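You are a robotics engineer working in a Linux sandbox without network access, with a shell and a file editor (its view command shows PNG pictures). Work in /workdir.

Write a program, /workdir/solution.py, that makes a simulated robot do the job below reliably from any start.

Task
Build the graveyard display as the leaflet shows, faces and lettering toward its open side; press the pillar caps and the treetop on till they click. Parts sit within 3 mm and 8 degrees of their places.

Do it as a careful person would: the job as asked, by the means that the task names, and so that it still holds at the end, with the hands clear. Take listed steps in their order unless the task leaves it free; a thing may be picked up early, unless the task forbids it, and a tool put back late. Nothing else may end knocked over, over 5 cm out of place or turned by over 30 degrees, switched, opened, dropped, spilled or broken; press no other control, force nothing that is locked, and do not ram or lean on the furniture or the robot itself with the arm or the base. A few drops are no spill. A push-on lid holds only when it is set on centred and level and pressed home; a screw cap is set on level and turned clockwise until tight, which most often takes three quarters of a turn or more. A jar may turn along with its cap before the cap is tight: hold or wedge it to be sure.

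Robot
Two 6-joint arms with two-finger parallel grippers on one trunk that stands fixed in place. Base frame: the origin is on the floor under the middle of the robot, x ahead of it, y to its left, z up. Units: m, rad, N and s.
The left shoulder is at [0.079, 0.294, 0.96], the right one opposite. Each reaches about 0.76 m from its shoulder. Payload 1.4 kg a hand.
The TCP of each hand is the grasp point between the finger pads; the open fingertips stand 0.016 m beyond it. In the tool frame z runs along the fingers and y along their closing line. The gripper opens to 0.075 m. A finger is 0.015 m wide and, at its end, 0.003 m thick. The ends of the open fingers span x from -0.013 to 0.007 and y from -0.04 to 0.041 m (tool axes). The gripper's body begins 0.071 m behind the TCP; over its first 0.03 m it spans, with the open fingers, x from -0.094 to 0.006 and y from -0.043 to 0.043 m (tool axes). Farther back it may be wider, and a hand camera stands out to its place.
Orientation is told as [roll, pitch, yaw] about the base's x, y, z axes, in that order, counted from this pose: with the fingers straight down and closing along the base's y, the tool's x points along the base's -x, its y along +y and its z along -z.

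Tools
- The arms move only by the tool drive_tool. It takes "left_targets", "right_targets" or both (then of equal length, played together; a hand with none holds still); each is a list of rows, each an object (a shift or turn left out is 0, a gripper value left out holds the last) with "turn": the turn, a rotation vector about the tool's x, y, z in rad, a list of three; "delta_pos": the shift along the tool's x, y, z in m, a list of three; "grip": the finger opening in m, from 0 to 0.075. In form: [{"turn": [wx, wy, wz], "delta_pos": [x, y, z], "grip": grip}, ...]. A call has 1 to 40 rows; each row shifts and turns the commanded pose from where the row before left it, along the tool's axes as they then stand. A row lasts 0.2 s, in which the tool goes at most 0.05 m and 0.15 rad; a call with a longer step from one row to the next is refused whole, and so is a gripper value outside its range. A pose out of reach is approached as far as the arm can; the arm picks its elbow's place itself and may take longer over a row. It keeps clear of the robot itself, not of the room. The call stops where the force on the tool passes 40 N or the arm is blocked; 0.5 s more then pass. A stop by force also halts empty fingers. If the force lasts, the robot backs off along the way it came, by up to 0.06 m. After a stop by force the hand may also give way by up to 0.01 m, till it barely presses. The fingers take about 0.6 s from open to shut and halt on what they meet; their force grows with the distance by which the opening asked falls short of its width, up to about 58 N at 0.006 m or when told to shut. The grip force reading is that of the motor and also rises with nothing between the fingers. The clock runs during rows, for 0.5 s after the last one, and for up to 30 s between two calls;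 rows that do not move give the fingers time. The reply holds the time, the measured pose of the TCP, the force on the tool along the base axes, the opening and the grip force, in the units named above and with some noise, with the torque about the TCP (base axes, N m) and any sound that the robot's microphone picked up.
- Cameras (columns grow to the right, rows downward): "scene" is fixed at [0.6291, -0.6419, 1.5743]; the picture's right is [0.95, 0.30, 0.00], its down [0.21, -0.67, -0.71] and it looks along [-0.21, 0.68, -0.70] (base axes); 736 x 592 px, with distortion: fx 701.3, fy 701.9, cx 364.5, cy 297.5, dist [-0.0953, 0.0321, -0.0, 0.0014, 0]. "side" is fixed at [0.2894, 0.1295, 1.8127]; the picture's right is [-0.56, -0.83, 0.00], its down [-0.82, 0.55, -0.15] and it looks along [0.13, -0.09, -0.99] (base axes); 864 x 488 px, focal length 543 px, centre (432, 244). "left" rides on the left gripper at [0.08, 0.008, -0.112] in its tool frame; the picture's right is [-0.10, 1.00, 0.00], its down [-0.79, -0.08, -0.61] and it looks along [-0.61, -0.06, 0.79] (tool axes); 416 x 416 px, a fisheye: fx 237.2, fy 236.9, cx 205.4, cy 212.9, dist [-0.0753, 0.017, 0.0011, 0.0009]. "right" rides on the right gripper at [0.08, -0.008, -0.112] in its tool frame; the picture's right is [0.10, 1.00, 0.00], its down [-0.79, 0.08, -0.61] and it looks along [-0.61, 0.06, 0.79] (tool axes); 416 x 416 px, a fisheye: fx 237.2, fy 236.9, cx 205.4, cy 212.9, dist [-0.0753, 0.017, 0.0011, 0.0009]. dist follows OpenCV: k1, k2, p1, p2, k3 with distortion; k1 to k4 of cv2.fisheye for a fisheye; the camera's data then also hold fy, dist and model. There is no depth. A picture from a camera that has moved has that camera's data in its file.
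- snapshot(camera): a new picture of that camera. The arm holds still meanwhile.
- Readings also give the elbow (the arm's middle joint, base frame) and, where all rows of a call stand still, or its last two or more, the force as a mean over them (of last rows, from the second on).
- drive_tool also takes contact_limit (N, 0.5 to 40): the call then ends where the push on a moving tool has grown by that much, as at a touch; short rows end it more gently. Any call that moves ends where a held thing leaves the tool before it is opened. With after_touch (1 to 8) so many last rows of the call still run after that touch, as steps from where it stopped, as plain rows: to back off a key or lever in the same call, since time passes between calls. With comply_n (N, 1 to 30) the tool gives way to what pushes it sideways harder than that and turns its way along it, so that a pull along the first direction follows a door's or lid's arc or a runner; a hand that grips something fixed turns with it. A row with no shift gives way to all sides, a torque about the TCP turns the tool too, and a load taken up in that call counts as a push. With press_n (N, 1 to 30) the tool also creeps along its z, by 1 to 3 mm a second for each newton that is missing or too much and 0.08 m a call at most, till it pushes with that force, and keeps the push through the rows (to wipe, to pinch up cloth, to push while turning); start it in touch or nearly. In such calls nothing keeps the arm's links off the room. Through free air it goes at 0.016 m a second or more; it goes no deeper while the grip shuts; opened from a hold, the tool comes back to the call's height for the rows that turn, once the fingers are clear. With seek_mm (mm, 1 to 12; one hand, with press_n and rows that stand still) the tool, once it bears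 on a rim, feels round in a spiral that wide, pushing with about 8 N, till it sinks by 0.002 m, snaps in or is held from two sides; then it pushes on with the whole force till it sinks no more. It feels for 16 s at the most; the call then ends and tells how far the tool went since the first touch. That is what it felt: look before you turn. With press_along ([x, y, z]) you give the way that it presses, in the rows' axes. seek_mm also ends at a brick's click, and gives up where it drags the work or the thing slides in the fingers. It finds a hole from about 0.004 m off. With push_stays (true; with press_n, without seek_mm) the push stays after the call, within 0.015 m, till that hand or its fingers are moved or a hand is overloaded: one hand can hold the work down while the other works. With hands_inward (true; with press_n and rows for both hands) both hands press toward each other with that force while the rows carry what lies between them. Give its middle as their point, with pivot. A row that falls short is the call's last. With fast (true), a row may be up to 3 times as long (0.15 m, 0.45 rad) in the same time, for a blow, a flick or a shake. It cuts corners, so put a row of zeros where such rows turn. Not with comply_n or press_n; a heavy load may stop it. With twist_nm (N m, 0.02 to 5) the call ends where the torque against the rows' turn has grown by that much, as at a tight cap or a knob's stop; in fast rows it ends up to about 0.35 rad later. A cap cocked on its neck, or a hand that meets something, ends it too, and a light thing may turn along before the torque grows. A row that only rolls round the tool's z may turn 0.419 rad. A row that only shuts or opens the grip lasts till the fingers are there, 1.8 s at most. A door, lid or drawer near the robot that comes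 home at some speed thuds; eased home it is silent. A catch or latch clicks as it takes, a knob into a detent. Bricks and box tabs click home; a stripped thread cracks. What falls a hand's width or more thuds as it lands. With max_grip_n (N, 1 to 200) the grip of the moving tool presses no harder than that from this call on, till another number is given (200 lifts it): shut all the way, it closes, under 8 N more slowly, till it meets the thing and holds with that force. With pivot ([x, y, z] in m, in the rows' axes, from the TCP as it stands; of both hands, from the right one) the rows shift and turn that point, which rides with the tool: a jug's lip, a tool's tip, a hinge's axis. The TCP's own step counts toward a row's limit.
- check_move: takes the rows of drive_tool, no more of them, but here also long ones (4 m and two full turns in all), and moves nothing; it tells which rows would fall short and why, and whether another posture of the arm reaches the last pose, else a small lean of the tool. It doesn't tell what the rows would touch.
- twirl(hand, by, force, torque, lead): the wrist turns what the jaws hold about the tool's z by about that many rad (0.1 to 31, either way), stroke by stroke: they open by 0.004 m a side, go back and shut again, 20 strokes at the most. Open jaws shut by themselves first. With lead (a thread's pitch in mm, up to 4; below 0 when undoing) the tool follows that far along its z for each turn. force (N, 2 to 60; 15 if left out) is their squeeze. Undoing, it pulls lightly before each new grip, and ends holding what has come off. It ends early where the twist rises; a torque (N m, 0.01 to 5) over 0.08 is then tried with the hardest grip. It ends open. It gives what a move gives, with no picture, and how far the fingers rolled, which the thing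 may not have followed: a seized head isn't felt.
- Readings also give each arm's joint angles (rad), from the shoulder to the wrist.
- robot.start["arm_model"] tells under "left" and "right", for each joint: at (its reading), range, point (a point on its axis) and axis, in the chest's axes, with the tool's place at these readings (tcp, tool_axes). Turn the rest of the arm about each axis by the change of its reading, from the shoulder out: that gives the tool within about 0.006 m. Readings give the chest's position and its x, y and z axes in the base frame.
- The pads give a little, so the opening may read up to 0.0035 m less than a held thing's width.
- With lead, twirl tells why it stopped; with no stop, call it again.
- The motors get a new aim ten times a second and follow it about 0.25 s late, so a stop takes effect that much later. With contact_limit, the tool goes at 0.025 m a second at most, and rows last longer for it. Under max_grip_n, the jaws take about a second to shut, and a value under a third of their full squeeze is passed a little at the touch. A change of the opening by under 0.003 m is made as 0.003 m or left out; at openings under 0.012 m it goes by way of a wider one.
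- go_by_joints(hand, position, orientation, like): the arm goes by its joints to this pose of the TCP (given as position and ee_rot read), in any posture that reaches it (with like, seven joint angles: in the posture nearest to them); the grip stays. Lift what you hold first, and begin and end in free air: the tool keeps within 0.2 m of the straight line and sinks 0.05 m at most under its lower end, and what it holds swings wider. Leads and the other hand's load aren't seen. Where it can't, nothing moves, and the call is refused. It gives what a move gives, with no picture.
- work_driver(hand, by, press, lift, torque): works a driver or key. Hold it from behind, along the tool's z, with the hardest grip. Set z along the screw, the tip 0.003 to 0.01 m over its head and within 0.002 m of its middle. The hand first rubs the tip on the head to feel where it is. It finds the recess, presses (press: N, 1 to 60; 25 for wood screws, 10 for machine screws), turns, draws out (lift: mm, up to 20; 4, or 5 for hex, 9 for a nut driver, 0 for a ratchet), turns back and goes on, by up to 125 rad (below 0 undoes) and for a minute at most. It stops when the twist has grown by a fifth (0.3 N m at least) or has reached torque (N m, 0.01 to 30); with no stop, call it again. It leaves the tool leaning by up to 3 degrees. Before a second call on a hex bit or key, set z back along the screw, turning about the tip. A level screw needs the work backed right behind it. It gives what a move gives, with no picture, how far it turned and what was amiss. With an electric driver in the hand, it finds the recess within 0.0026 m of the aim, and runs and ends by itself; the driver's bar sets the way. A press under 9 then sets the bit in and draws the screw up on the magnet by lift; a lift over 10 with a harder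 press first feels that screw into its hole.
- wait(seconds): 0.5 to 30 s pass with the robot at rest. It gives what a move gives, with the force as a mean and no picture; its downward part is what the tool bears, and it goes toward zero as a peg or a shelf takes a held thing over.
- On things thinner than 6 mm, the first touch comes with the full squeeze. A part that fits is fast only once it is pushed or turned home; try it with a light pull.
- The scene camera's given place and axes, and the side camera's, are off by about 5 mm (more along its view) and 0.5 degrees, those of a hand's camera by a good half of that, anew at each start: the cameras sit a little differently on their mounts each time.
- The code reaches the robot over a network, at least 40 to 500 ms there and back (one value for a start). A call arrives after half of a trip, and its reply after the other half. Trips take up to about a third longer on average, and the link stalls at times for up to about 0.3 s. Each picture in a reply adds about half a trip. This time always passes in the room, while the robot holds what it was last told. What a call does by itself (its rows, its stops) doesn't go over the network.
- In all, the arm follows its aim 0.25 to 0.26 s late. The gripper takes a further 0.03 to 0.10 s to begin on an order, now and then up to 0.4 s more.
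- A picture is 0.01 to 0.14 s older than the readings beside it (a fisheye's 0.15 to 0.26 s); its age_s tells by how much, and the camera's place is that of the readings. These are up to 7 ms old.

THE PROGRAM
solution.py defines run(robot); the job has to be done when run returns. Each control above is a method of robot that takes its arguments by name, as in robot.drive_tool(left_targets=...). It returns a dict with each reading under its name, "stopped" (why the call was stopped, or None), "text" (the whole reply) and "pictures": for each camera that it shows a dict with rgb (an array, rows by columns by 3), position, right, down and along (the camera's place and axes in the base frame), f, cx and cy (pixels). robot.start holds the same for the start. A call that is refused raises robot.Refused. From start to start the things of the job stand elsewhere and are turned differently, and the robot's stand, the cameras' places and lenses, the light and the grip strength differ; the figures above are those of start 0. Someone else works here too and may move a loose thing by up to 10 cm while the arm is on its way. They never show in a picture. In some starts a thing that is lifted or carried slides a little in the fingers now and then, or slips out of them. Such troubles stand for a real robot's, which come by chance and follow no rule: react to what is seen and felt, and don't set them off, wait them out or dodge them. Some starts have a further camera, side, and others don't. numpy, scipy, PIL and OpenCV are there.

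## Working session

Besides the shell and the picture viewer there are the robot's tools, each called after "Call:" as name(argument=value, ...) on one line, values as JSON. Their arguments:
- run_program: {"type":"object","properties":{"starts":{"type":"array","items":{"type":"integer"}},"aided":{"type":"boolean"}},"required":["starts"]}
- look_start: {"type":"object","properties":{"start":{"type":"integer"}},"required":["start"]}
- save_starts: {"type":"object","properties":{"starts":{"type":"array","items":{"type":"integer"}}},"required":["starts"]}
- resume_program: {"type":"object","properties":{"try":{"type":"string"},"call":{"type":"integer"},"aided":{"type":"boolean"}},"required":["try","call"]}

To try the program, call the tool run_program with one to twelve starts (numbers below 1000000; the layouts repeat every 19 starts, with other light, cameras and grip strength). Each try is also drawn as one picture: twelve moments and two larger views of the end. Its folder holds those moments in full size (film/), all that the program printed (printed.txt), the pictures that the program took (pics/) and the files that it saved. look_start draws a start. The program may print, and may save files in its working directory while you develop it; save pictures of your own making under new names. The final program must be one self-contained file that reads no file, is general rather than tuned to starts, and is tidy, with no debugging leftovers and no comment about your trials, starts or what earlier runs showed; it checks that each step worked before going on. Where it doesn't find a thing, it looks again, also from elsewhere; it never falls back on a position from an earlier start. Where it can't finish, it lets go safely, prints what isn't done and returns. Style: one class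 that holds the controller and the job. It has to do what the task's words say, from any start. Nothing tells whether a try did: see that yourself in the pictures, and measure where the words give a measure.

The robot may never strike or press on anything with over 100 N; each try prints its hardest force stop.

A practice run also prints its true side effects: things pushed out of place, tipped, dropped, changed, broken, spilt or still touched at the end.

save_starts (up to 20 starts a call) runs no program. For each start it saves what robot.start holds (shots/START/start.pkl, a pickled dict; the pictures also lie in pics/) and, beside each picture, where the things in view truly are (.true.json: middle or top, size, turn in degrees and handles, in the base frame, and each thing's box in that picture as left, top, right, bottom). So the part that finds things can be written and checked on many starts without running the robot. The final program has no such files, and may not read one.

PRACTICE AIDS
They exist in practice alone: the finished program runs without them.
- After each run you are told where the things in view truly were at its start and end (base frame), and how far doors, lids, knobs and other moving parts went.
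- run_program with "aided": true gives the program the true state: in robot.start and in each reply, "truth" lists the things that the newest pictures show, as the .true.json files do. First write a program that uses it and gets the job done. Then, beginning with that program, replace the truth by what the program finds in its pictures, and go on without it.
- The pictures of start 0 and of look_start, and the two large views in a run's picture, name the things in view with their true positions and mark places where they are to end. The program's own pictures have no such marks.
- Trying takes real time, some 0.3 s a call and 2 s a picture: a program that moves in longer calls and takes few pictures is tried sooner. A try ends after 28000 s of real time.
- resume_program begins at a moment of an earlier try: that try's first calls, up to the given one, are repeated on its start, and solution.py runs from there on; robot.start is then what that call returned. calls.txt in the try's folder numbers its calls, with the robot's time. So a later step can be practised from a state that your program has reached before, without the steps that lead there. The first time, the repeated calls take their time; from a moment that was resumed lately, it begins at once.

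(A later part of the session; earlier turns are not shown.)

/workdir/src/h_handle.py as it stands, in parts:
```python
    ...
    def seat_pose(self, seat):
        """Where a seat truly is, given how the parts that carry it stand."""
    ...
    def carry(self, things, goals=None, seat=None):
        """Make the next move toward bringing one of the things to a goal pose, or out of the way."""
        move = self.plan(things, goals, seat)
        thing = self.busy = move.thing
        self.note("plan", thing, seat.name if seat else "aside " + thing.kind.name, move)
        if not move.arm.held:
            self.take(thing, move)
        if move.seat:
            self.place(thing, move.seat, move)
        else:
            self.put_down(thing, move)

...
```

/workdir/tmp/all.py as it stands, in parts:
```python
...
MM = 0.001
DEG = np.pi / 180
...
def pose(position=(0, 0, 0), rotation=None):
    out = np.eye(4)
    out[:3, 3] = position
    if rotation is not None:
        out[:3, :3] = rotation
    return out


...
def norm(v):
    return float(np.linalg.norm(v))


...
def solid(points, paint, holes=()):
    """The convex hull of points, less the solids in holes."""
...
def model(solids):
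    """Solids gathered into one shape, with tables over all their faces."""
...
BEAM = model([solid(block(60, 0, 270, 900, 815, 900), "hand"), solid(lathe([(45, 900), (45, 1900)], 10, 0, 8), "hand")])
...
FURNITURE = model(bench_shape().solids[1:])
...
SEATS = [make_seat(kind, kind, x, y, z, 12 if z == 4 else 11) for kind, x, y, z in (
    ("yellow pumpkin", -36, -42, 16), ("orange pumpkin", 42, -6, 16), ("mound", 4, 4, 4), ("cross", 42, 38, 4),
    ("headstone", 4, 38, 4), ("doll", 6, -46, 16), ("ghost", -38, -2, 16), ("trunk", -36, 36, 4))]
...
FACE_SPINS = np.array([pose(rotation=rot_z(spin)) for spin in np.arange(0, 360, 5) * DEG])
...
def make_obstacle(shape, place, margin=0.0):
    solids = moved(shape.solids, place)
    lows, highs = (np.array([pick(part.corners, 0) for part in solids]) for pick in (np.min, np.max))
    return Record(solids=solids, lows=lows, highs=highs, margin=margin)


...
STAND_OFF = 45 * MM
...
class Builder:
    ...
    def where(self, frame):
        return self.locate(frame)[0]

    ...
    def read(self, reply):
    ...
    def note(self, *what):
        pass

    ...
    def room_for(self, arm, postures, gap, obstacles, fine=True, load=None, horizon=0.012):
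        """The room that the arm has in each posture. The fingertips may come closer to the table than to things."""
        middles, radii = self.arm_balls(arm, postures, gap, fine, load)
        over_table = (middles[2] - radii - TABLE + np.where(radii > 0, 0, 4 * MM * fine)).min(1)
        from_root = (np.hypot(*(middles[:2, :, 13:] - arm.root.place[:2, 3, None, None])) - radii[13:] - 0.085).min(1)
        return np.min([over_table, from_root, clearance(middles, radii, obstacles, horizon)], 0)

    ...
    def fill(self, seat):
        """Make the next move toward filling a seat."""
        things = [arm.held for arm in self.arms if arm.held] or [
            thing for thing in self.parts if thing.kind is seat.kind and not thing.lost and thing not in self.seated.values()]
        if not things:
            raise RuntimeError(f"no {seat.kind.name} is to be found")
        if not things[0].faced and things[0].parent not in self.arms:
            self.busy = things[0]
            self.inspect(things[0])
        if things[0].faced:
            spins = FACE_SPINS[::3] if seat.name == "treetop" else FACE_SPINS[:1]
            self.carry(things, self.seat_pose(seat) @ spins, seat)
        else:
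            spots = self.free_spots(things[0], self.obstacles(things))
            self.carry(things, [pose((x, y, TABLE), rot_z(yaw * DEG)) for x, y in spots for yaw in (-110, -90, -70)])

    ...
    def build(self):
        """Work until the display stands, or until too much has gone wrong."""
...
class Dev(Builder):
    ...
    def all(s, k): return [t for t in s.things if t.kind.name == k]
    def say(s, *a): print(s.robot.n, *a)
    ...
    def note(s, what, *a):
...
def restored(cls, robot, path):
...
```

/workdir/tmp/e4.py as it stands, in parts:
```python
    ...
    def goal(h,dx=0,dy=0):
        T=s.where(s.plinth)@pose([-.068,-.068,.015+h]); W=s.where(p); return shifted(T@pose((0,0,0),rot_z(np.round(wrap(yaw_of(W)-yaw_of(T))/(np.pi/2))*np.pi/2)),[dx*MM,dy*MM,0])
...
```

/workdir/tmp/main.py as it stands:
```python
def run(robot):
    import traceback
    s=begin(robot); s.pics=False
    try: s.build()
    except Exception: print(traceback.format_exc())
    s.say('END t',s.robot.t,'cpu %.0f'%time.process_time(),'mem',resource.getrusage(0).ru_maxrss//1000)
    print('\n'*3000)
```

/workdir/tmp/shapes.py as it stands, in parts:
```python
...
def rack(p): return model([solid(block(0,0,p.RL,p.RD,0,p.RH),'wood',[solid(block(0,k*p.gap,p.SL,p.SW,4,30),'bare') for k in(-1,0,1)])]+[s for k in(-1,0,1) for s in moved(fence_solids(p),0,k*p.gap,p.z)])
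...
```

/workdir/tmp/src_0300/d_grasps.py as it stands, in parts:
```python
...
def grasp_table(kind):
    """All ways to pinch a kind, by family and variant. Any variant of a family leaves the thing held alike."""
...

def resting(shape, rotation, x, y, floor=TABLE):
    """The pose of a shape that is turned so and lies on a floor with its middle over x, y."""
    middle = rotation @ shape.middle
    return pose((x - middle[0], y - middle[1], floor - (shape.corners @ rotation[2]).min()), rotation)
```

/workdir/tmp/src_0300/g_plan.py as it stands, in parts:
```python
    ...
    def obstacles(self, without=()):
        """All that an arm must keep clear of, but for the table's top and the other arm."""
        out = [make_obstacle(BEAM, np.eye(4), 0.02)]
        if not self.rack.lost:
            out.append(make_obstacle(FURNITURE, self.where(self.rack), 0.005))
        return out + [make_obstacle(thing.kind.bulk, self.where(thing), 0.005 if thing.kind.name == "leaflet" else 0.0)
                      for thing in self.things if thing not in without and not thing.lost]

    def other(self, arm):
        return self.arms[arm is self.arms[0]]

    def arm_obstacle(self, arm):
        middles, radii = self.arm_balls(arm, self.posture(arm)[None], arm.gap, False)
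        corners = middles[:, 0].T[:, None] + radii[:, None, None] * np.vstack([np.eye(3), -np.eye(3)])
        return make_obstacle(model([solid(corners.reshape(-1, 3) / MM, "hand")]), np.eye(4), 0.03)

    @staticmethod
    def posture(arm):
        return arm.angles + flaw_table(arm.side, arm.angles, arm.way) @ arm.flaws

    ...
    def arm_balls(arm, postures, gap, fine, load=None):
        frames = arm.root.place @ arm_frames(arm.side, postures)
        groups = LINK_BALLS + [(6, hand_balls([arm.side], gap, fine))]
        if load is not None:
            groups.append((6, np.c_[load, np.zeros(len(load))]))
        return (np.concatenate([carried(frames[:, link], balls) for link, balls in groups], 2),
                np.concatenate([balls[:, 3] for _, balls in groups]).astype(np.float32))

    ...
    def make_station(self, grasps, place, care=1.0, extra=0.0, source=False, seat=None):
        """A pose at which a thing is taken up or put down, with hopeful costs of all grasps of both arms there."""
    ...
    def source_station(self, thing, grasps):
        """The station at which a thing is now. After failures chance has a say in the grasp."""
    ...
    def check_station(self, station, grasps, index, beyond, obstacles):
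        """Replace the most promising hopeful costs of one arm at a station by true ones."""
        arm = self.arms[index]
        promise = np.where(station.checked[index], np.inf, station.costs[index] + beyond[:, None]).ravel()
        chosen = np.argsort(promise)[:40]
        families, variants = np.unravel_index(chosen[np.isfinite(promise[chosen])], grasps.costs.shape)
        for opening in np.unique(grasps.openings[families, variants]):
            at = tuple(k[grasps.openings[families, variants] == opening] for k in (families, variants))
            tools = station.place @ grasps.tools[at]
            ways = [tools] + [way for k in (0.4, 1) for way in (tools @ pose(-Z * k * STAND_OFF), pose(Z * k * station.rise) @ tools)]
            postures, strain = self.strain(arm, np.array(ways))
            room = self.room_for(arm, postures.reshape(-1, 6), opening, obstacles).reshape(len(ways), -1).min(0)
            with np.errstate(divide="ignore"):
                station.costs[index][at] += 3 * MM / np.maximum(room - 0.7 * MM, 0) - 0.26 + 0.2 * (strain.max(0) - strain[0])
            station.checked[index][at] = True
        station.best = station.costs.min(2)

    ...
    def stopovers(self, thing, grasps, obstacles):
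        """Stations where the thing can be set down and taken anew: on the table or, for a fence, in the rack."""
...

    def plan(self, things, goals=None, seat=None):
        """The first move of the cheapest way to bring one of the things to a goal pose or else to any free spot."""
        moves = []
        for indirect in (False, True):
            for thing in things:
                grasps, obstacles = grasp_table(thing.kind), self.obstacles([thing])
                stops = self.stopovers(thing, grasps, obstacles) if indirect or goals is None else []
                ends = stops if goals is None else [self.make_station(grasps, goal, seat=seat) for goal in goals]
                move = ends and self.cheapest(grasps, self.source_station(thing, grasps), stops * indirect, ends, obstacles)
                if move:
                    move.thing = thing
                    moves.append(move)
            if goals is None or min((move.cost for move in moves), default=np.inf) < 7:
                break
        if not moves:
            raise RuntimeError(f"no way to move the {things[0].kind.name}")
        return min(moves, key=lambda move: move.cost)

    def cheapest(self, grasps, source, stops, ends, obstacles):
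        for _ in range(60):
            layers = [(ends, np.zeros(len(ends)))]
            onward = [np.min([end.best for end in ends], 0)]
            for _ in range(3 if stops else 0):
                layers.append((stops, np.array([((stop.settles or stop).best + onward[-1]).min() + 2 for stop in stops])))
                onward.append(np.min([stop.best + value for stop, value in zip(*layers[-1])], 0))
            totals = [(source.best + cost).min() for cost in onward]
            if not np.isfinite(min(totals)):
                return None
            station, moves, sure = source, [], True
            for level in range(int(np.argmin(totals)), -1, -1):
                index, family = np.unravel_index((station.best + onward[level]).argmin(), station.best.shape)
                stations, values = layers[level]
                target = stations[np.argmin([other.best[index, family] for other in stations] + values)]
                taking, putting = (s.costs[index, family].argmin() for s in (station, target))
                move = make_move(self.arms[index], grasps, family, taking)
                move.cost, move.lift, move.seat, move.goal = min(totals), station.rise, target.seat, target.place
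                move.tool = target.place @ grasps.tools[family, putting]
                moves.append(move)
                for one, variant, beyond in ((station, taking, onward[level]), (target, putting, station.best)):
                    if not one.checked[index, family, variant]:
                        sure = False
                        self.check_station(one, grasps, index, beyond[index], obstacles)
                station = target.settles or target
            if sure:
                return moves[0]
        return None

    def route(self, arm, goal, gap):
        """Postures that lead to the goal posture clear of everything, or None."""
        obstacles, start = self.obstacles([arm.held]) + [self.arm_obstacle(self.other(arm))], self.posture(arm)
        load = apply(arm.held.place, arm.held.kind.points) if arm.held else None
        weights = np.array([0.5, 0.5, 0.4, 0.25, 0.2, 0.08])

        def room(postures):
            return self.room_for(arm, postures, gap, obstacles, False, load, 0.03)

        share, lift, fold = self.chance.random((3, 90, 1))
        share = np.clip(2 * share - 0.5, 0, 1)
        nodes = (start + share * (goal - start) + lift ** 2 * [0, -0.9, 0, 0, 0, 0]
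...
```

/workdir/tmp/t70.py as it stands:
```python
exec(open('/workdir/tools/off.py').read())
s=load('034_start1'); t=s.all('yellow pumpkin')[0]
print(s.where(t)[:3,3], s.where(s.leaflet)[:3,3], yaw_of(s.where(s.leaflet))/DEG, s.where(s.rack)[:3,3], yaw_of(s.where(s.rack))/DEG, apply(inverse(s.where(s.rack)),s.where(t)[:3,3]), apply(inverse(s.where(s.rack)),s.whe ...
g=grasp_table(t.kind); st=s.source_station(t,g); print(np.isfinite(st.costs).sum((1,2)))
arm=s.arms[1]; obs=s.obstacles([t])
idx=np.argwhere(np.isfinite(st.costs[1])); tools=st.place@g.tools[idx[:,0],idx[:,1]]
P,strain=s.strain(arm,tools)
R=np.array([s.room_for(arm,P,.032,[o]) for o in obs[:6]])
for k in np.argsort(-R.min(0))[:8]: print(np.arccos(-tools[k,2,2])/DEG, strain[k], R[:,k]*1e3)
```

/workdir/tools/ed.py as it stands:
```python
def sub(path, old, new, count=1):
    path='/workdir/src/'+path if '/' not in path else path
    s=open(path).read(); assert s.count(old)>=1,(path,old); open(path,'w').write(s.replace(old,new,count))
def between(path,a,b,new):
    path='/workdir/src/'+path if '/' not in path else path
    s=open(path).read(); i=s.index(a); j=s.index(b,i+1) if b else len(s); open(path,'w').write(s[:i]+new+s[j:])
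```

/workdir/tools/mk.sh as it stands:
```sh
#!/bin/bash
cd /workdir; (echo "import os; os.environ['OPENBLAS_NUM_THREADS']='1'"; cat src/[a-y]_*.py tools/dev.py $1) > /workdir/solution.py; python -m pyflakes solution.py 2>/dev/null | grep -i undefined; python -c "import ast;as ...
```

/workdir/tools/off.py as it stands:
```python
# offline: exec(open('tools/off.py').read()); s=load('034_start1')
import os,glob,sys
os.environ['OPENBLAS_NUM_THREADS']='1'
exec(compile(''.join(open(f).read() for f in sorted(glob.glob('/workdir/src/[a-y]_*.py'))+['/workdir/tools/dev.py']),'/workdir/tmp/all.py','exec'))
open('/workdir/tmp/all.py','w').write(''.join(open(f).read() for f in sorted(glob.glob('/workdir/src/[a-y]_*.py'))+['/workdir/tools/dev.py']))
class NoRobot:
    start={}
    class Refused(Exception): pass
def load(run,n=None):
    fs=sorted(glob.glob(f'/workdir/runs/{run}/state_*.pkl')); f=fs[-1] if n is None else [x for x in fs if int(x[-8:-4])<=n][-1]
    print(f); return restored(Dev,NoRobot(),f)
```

```bash
cd /workdir && python - <<'E'
import cv2,numpy as np,glob
a=cv2.imread('shots/1/pics/000_scene.png'); b=cv2.imread('shots/1/pics/000_side.png')
import json
for n in ('scene','side'):
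    T=json.load(open(f'shots/1/pics/000_{n}.true.json')); T=T['things'] if isinstance(T,dict) else T
    print([t for t in T if 'yellow' in t['name']])
cv2.imwrite('tmp/a.png',np.hstack([cv2.resize(a[200:520,200:620],None,fx=1.5,fy=1.5),cv2.resize(b[60:380,380:720],None,fx=1.5,fy=1.5)]))
E
```

```text
[{'name': 'yellow model pumpkin', 'centre': [0.636, -0.271, 0.752], 'size': [0.023, 0.023, 0.024], 'yaw': 127.0, 'tilt': 0, 'foot_top_z': [0.74, 0.764], 'box': [106, 240, 115, 250]}]
[{'name': 'yellow model pumpkin', 'centre': [0.636, -0.271, 0.752], 'size': [0.023, 0.023, 0.024], 'yaw': 127.0, 'tilt': 0, 'foot_top_z': [0.74, 0.764]}]
```

View /workdir/tmp/a.png

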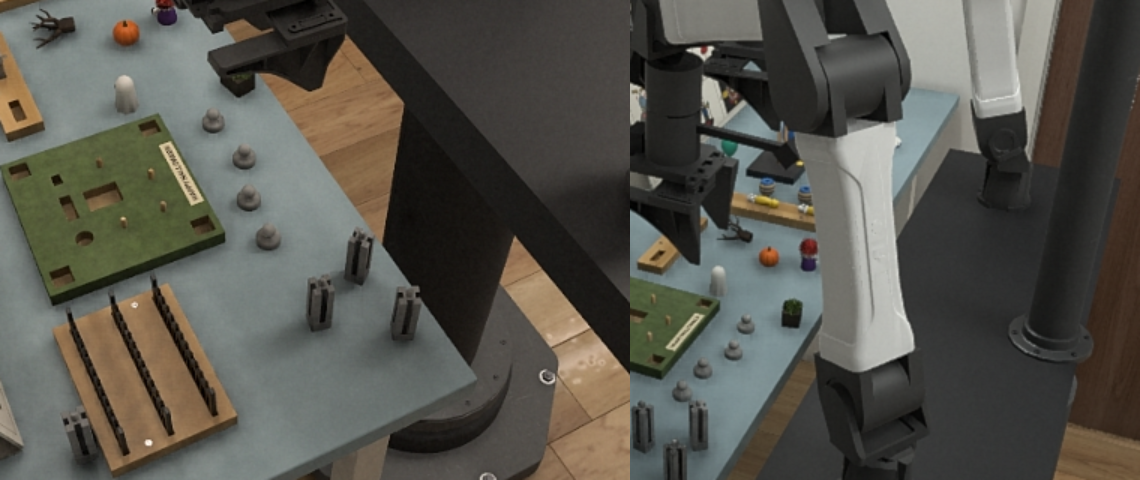

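```bash
cd /workdir && python - <<'E'
import cv2,numpy as np,glob
a=cv2.imread('shots/1/pics/000_scene.png')
f=sorted(glob.glob('runs/034_start1/pics/*right.png')); print(f)
ims=[cv2.imread(x)[::-1,::-1] for x in f[-7:]]
top=cv2.resize(a[90:400,0:280],(376,416))
cv2.imwrite('tmp/a.png',np.vstack([np.hstack([cv2.resize(top,(416,416))]+ims[:3]),np.hstack(ims[3:])]))
E
```

```text
['runs/034_start1/pics/000_right.png', 'runs/034_start1/pics/031_right.png', 'runs/034_start1/pics/034_right.png', 'runs/034_start1/pics/037_right.png', 'runs/034_start1/pics/040_right.png', 'runs/034_start1/pics/042_right.png', 'runs/034_start1/pics/045_right.png', 'runs/034_start1/pics/048_right.png', 'runs/034_start1/pics/050_right.png']
```

View /workdir/tmp/a.png

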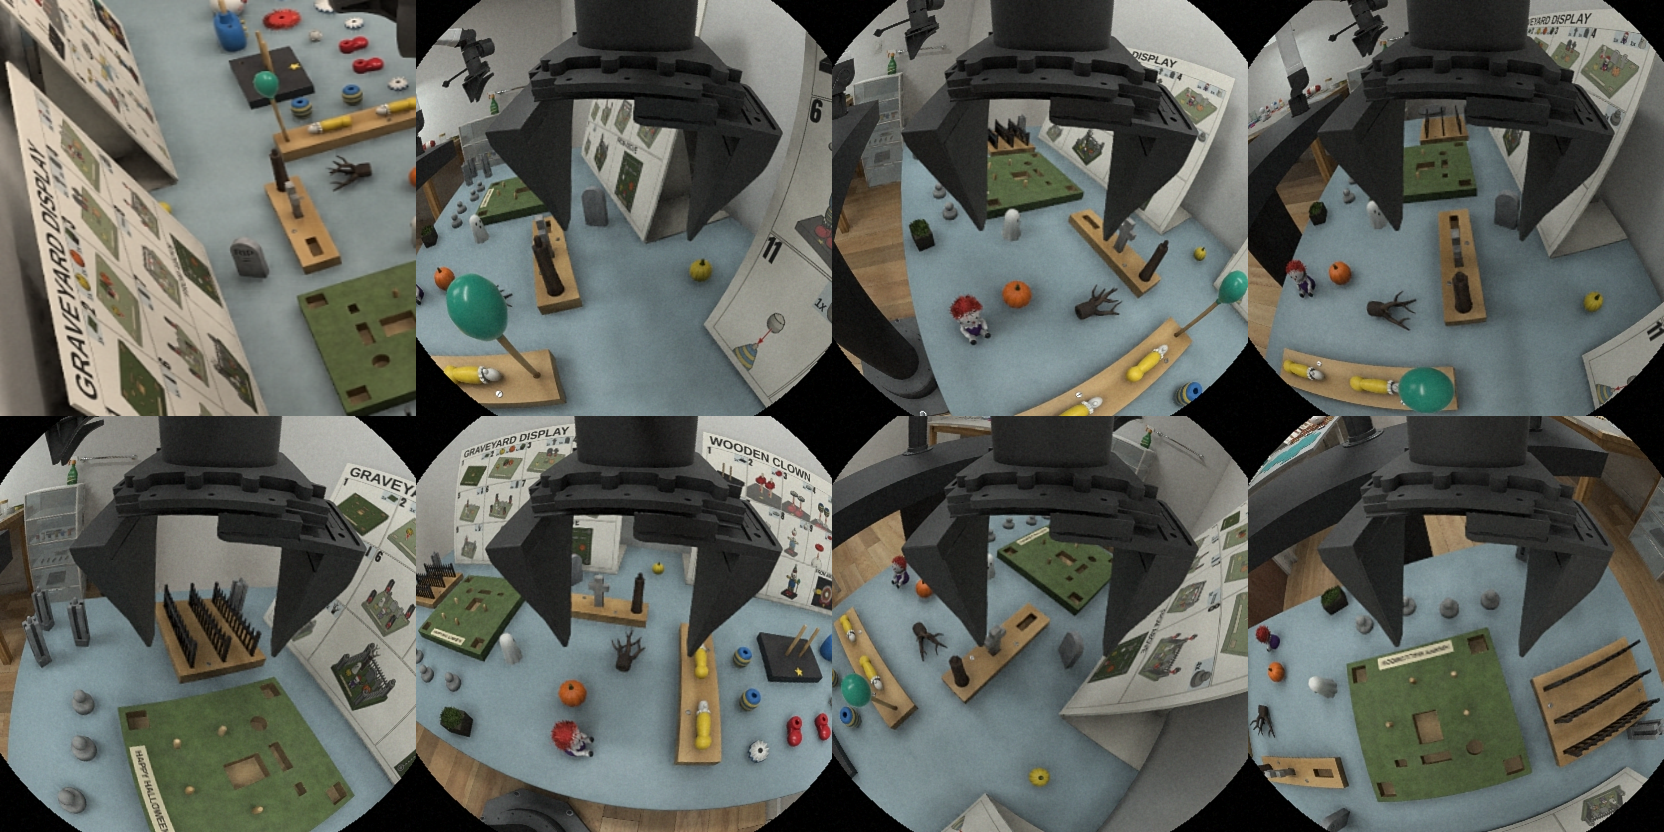

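```bash
cd /workdir && cat >> tmp/t70.py <<'E'
names=['beam','furn']+[x.kind.name for x in s.things if x is not t and not x.lost]
for k in np.argsort(-R.min(0))[:6]:
    T=tools[k]; ways=np.array([T]+[way for f in (0.4, 1) for way in (T @ pose(-Z * f * STAND_OFF), pose(Z * f * .045) @ T)])
    P,strain=s.strain(arm,ways); print(np.arccos(-T[2,2])/DEG, 'bearing',np.arctan2(T[1,2],T[0,2])/DEG,'cam',np.sign(T[2,0]), strain)
    for n,o in zip(names,obs):
        r=s.room_for(arm,P,.032,[o])*1e3
        if r.min()<2.5: print('   ',n,r)
    for i,part in enumerate(FURNITURE.solids):
        r=s.room_for(arm,P,.032,[make_obstacle(model([part]),s.where(s.rack),.005)])*1e3
        if r.min()<2.5: print('      f',i,r)
E
python tmp/t70.py | tail -42
```

```text
/workdir/runs/034_start1/state_0036.pkl
[ 0.64 -0.28  0.74] [ 0.61 -0.01  0.74] -89.65839569001749 [0.51 0.2  0.74] -90.93003776009262 [0.48 0.14 0.  ] [0.2  0.11 0.  ]
[ 0 28]
40.00000000000001 0.38439587847893125 [3.8  1.67 3.8  3.8  1.38 3.8 ]
40.00000000000001 0.3258322238889822 [3.8  0.03 3.8  3.8  3.8  3.8 ]
40.00000000000001 0.34159941479851935 [ 3.8  -1.07  3.8   3.8   3.8   3.8 ]
29.99999999999999 0.44253643341519194 [ 4.27 -1.26  4.27  4.27  4.27  4.27]
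50.0 0.2782221921715486 [ 3.58  3.58  3.58 -4.37  3.58  3.58]
50.0 0.32349326012893226 [ 3.58  3.58  3.58 -4.37  2.91  3.58]
50.0 0.2898438457874932 [ 3.58  3.58  3.58 -4.37  3.58  3.58]
29.99999999999999 0.44543650810712093 [ 4.27 -5.02  4.27  4.27  4.27  4.27]
40.00000000000001 bearing -34.337917148234496 cam -1.0 [0.38 0.36 0.39 0.34 0.39]
    furn [ 1.67 12.    7.58 12.   10.44]
    leaflet [ 1.38  6.26  5.37 11.4   9.96]
    cross [-16.31 -11.65  -7.44   9.03  12.  ]
      f 7 [ 1.67 12.    7.58 12.   10.44]
40.00000000000001 bearing -4.337917148234487 cam -1.0 [0.33 0.31 0.33 0.28 0.33]
    furn [ 0.03  3.83  0.03 12.    3.14]
      f 7 [ 0.03  3.83  0.03 12.    3.14]
      f 8 [ 0.03  3.83  0.03 12.    3.14]
40.00000000000001 bearing -19.3379171482345 cam -1.0 [0.34 0.32 0.34 0.3  0.34]
    furn [-1.07  6.13 -1.07 12.    6.19]
    trunk [-6.55  3.67 -5.96 12.    9.74]
      f 7 [-1.07  6.13 -1.07 12.    6.19]
      f 8 [-1.07  7.08 -1.07 12.    6.93]
29.99999999999999 bearing -4.337917148234489 cam -1.0 [0.44 0.41 0.45 0.37 0.46]
    furn [-1.26 -0.73 -1.26  3.25 -1.26]
      f 7 [-1.26 -0.73 -1.26  3.25 -1.26]
      f 8 [-1.26 -0.73 -1.26  3.25 -1.26]
50.0 bearing -4.337917148234487 cam -1.0 [0.28 0.26 0.28 0.25 0.27]
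    stand [-4.37  7.2  12.   12.   12.  ]
50.0 bearing -34.33791714823449 cam -1.0 [0.32 0.31 0.32 0.3  0.33]
    stand [-4.37  7.2  12.   12.   12.  ]
    cross [-20.87  -9.7  -20.87   1.53  -7.87]
```

```bash
cd /workdir && PYTHONPATH=tools python - <<'E'
from ed import *
sub('g_plan.py','''        out = [make_obstacle(BEAM, np.eye(4), 0.02)]
        if not self.rack.lost:
            out.append(make_obstacle(FURNITURE, self.where(self.rack), 0.005))
        return out + [make_obstacle(thing.kind.bulk, self.where(thing), 0.005 if thing.kind.name == "leaflet" else 0.0)
''','''        out, margin = [make_obstacle(BEAM, np.eye(4), 0.02)], 5 * MM / (1 + 2 * (self.busy.failures if self.busy else 0))
        if not self.rack.lost:
            out.append(make_obstacle(FURNITURE, self.where(self.rack), margin))
        return out + [make_obstacle(thing.kind.bulk, self.where(thing), margin * (thing is self.leaflet))
''')
between('g_plan.py','    def plan(self','    def cheapest','''    def plan(self, things, goals=None, seat=None, ignored=()):
        """The first move of the cheapest way to bring one of the things to a goal pose or else to any free spot."""
        moves = []
        for indirect in (False, True):
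            for thing in things:
                grasps, obstacles = grasp_table(thing.kind), self.obstacles([thing, *ignored])
                stops = self.stopovers(thing, grasps, self.obstacles([thing])) if indirect or goals is None else []
                ends = stops if goals is None else [self.make_station(grasps, goal, seat=seat) for goal in goals]
                move = ends and self.cheapest(grasps, self.source_station(thing, grasps), stops * indirect, ends, obstacles)
                if move:
                    move.thing = thing
                    moves.append(move)
            if goals is None or min((move.cost for move in moves), default=np.inf) < 7:
                break
        return min(moves, key=lambda move: move.cost, default=None)

    def make_room(self, things, goals, seat):
        """A move that takes a loose part out of the way of the hand that is to fetch one of the things."""
        ends = np.array([self.where(things[0])[:3, 3]] + [goal[:3, 3] for goal in goals or []])
        loose = [thing for thing in self.parts if not thing.lost and thing not in [*things, *self.seated.values()]]
        loose.sort(key=lambda thing: np.linalg.norm(ends - self.where(thing)[:3, 3], axis=1).min())
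        for count in (1, 2, 4, 8):
            move = self.plan(things, goals, seat, loose[:count])
            if move:
                postures = self.strain(move.arm, approaches(np.array([self.where(move.thing) @ move.grasp, move.tool]), move.lift))[0]
                blockers = [thing for thing in loose[:count] if self.room_for(move.arm, postures.reshape(-1, 6), move.opening, [
                    make_obstacle(thing.kind.bulk, self.where(thing))]).min() < 2 * MM]
                self.reserved += [self.arm_obstacle(move.arm, posture, move.opening, 0.01) for posture in postures[0]]
                return self.plan(blockers) if blockers else move
        return None

''')
between('g_plan.py','    def arm_obstacle','    @staticmethod','''    def arm_obstacle(self, arm, posture, gap, margin):
        middles, radii = self.arm_balls(arm, posture[None], gap, False)
        corners = middles[:, 0].T[:, None] + radii[:, None, None] * np.vstack([np.eye(3), -np.eye(3)])
        return make_obstacle(model([solid(corners.reshape(-1, 3) / MM, "hand")]), np.eye(4), margin)

''')
sub('g_plan.py','''        obstacles, start = self.obstacles([arm.held]) + [self.arm_obstacle(self.other(arm))], self.posture(arm)
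''','''        start, other = self.posture(arm), self.other(arm)
        obstacles = self.obstacles([arm.held]) + [self.arm_obstacle(other, self.posture(other), other.gap, 0.03)]
''')
sub('g_plan.py','''            tools = station.place @ grasps.tools[at]
            ways = [tools] + [way for k in (0.4, 1) for way in (tools @ pose(-Z * k * STAND_OFF), pose(Z * k * station.rise) @ tools)]
            postures, strain = self.strain(arm, np.array(ways))
''','''            ways = approaches(station.place @ grasps.tools[at], station.rise)
            postures, strain = self.strain(arm, ways)
''')
sub('d_grasps.py','''def resting(''','''def approaches(tools, rise):
    """The tool poses, and poses on the ways to them along the fingers and from above."""
    return np.array([tools] + [way for k in (0.4, 1) for way in (tools @ pose(-Z * k * STAND_OFF), pose(Z * k * rise) @ tools)])


def resting(''')
sub('h_handle.py','''        move = self.plan(things, goals, seat)
        thing = self.busy = move.thing
''','''        self.busy = things[0]
        move = self.plan(things, goals, seat)
        if not move and self.busy.failures and self.busy.parent not in self.arms:
            move = self.make_room(things, goals, seat)
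        if not move:
            raise RuntimeError(f"no way to move the {self.busy.kind.name}")
        thing = self.busy = move.thing
''')
E
cat > tmp/t71.py <<'E'
exec(open('/workdir/tools/off.py').read())
s=load('034_start1'); t=s.all('yellow pumpkin')[0]; seat=SEATS[0]; goals=s.seat_pose(seat)@FACE_SPINS[:1]
for f in (0,1,2):
    t.failures=f; s.busy=t; t0=time.time(); s.note('plan',t,'x',s.plan([t],goals,seat)); print(time.time()-t0)
t.failures=0; m=s.make_room([t],goals,seat); s.note('plan',m.thing,m.thing.kind.name,m)
E
python tmp/t71.py; cat > tmp/r.py <<'E'
def run(robot):
    import traceback
    s=restored(Dev,robot,STATE); s.pics=PICS
    try: s.build()
    except Exception: print(traceback.format_exc())
    s.say('END t',s.robot.t,'cpu %.0f'%time.process_time(),'mem',resource.getrusage(0).ru_maxrss//1000)
    print('\n'*3000)
E
cat > tools/res.sh <<'E'
#!/bin/bash
# res.sh RUN CALL [pics]
cd /workdir; (printf "STATE='/workdir/runs/$1/state_%04d.pkl'; PICS=${3:-False}\n" $2; cat tmp/r.py) > tmp/r2.py; ls runs/$1/state_$(printf %04d $2).pkl && tools/mk.sh tmp/r2.py
E
chmod +x tools/res.sh; sed -i 's/except Exception: print(traceback.format_exc())/except Exception: print(traceback.format_exc(-3))/' tmp/main.py tmp/r.py; tools/mk.sh tmp/main.py
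```

```text
/workdir/runs/034_start1/state_0036.pkl
36 PLAN t0 cpu1 x [640.1 -283.1] NONE
0.366898775100708
36 PLAN t0 cpu3 x [640.1 -283.1] right cost 6.9 to [304.8 -149.1] tilts 40 40 w23 z8 lean False
1.3995625972747803
36 PLAN t0 cpu4 x [640.1 -283.1] right cost 7.2 to [304.8 -149.1] tilts 40 40 w23 z8 lean False
1.4016287326812744Traceback (most recent call last):
  File "/workdir/tmp/t71.py", line 5, in <module>
    t.failures=0; m=s.make_room([t],goals,seat); s.note('plan',m.thing,m.thing.kind.name,m)
                    ~~~~~~~~~~~^^^^^^^^^^^^^^^^
  File "/workdir/tmp/all.py", line 1925, in make_room
    ends = np.array([self.where(things[0])[:3, 3]] + [goal[:3, 3] for goal in goals or []])
                                                                              ^^^^^^^^^^^
ValueError: The truth value of an array with more than one element is ambiguous. Use a.any() or a.all()
```

```bash
cd /workdir && PYTHONPATH=tools python - <<'E'
from ed import *
sub('g_plan.py','''        ends = np.array([self.where(things[0])[:3, 3]] + [goal[:3, 3] for goal in goals or []])
''','''        ends = np.array([self.where(things[0])] + [self.seat_pose(seat)] * 1 if seat else [self.where(things[0])])[:, :3, 3]
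''')
sub('g_plan.py','''        ends = np.array([self.where(things[0])] + [self.seat_pose(seat)] * 1 if seat else [self.where(things[0])])[:, :3, 3]
''','''        ends = np.array([self.where(things[0])] + ([self.seat_pose(seat)] if seat else []))[:, :3, 3]
''')
E
python tmp/t71.py | tail -1; tools/mk.sh tmp/main.py
```

```text
36 PLAN t0 cpu7 cross [503.2 -199.6] right cost 0.4 to [424.4 -171.0] tilts 10 10 w28 z42 lean False
```

Call:
run_program(starts=[1,2,0], aided=true)

```text
start 1: the program ran to its end; ended at 1329 s after 609 calls; force stops 0; side effects: none; picture: runs/035_start1/film.png
truly, at the start (base frame, m): display plinth middle [0.456, 0.021, 0.753], turned -91.0 degrees; stone pillar middle [0.563, 0.245, 0.772], turned 86.0 degrees; stone pillar middle [0.279, 0.262, 0.772], turned -115.0 degrees; stone pillar middle [0.284, 0.193, 0.772], turned 37.0 degrees; stone pillar middle [0.339, 0.22, 0.772], turned 169.0 degrees; fence panel middle [0.535, 0.205, 0.766], turned -90.0 degrees; fence panel middle [0.497, 0.205, 0.766], turned -90.0 degrees; fence panel middle [0.459, 0.205, 0.766], turned -90.0 degrees; headstone middle [0.567, -0.131, 0.767], turned 146.0 degrees; stone cross middle [0.5, -0.191, 0.773], turned -90.0 degrees; tree trunk middle [0.5, -0.245, 0.78], turned -90.0 degrees; moss mound middle [0.275, -0.075, 0.753], turned -167.0 degrees; orange model pumpkin middle [0.354, -0.195, 0.755], turned -104.0 degrees; yellow model pumpkin middle [0.636, -0.271, 0.752], turned 127.0 degrees; model ghost middle [0.391, -0.1, 0.76], turned 51.0 degrees; tiny doll middle [0.3, -0.212, 0.762], turned 9.0 degrees
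truly, at the end (base frame, m): display plinth middle [0.435, 0.029, 0.753], turned -94.0 degrees; stone pillar middle [0.362, -0.034, 0.776], turned 86.0 degrees; stone pillar middle [0.372, 0.102, 0.776], turned 86.0 degrees; stone pillar middle [0.498, -0.044, 0.776], turned -94.0 degrees; stone pillar middle [0.508, 0.092, 0.776], turned 86.0 degrees; fence panel middle [0.503, 0.025, 0.778], turned -94.0 degrees; fence panel middle [0.44, 0.096, 0.778], turned -4.0 degrees; fence panel middle [0.416, 0.215, 0.742], turned -87.0 degrees; headstone middle [0.473, 0.022, 0.771], turned -94.0 degrees; stone cross middle [0.47, -0.016, 0.773], turned -94.0 degrees; tree trunk middle [0.465, 0.068, 0.784], turned -20.0 degrees; moss mound middle [0.439, 0.024, 0.757], turned 86.0 degrees; orange model pumpkin middle [0.426, -0.012, 0.771], turned 76.0 degrees; yellow model pumpkin middle [0.396, 0.068, 0.768], turned 176.0 degrees; model ghost middle [0.436, 0.066, 0.776], turned -98.0 degrees; tiny doll middle [0.386, 0.026, 0.778], turned -95.0 degrees

start 2: the program ran to its end; ended at 585 s after 318 calls; force stops 0; side effects: none; picture: runs/035_start2/film.png
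truly, at the start (base frame, m): display plinth middle [0.498, 0.115, 0.753], turned -92.0 degrees; stone pillar middle [0.278, 0.394, 0.772], turned 77.0 degrees; stone pillar middle [0.293, 0.256, 0.772], turned 135.0 degrees; stone pillar middle [0.368, 0.201, 0.772], turned -70.0 degrees; stone pillar middle [0.356, 0.293, 0.772], turned 171.0 degrees; fence panel middle [0.535, 0.305, 0.766], turned -90.0 degrees; fence panel middle [0.497, 0.305, 0.766], turned -90.0 degrees; fence panel middle [0.459, 0.305, 0.766], turned -90.0 degrees; headstone middle [0.546, -0.015, 0.745], turned -30.0 degrees; stone cross middle [0.5, -0.091, 0.773], turned -90.0 degrees; tree trunk middle [0.5, -0.145, 0.78], turned -90.0 degrees; moss mound middle [0.307, 0.011, 0.753], turned -82.0 degrees; orange model pumpkin middle [0.304, 0.173, 0.755], turned -43.0 degrees; yellow model pumpkin middle [0.308, 0.062, 0.752], turned -43.0 degrees; model ghost middle [0.361, 0.032, 0.76], turned 139.0 degrees; tiny doll middle [0.287, -0.097, 0.762], turned 135.0 degrees
truly, at the end (base frame, m): display plinth middle [0.496, 0.114, 0.753], turned -91.0 degrees; stone pillar middle [0.278, 0.394, 0.772], turned 77.0 degrees; stone pillar middle [0.293, 0.256, 0.772], turned 135.0 degrees; stone pillar middle [0.368, 0.201, 0.772], turned -70.0 degrees; stone pillar middle [0.356, 0.293, 0.772], turned 171.0 degrees; fence panel middle [0.535, 0.305, 0.766], turned -90.0 degrees; fence panel middle [0.497, 0.305, 0.766], turned -90.0 degrees; fence panel middle [0.459, 0.305, 0.766], turned -90.0 degrees; headstone middle [0.546, -0.015, 0.745], turned -30.0 degrees; stone cross middle [0.533, 0.071, 0.773], turned -92.0 degrees; tree trunk middle [0.5, -0.145, 0.78], turned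 -90.0 degrees; moss mound middle [0.499, 0.11, 0.757], turned -91.0 degrees; orange model pumpkin middle [0.488, 0.073, 0.771], turned -79.0 degrees; yellow model pumpkin middle [0.454, 0.151, 0.768], turned -29.0 degrees; model ghost middle [0.361, 0.032, 0.76], turned 139.0 degrees; tiny doll middle [0.287, -0.097, 0.762], turned 135.0 degrees

start 0: the program ran to its end; ended at 165 s after 56 calls; force stops 0; side effects: none; picture: runs/035_start0/film.png
truly, at the start (base frame, m): display plinth middle [0.567, 0.063, 0.753], turned -90.0 degrees; stone pillar middle [0.355, 0.227, 0.772], turned 8.0 degrees; stone pillar middle [0.445, 0.305, 0.772], turned 159.0 degrees; stone pillar middle [0.509, 0.186, 0.772], turned 110.0 degrees; stone pillar middle [0.401, 0.273, 0.772], turned 6.0 degrees; fence panel middle [0.635, 0.255, 0.766], turned -90.0 degrees; fence panel middle [0.597, 0.255, 0.766], turned -90.0 degrees; fence panel middle [0.559, 0.255, 0.766], turned -90.0 degrees; headstone middle [0.524, -0.148, 0.767], turned -7.0 degrees; stone cross middle [0.6, -0.141, 0.773], turned -90.0 degrees; tree trunk middle [0.6, -0.195, 0.78], turned -90.0 degrees; moss mound middle [0.517, -0.09, 0.753], turned -38.0 degrees; orange model pumpkin middle [0.456, -0.201, 0.755], turned -29.0 degrees; yellow model pumpkin middle [0.404, 0.213, 0.752], turned -120.0 degrees; model ghost middle [0.388, -0.084, 0.76], turned -57.0 degrees; tiny doll middle [0.715, -0.146, 0.762], turned -45.0 degrees
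truly, at the end (base frame, m): display plinth middle [0.567, 0.063, 0.753], turned -90.0 degrees; stone pillar middle [0.355, 0.227, 0.772], turned 8.0 degrees; stone pillar middle [0.445, 0.305, 0.772], turned 159.0 degrees; stone pillar middle [0.509, 0.186, 0.772], turned 110.0 degrees; stone pillar middle [0.401, 0.273, 0.772], turned 6.0 degrees; fence panel middle [0.635, 0.255, 0.766], turned -90.0 degrees; fence panel middle [0.597, 0.255, 0.766], turned -90.0 degrees; fence panel middle [0.559, 0.255, 0.766], turned -90.0 degrees; headstone middle [0.524, -0.148, 0.767], turned -7.0 degrees; stone cross middle [0.6, -0.141, 0.773], turned -90.0 degrees; tree trunk middle [0.6, -0.195, 0.78], turned -90.0 degrees; moss mound middle [0.517, -0.09, 0.753], turned -38.0 degrees; orange model pumpkin middle [0.456, -0.201, 0.755], turned -29.0 degrees; yellow model pumpkin middle [0.404, 0.213, 0.752], turned -120.0 degrees; model ghost middle [0.388, -0.084, 0.76], turned -57.0 degrees; tiny doll middle [0.715, -0.146, 0.762], turned -45.0 degrees
```

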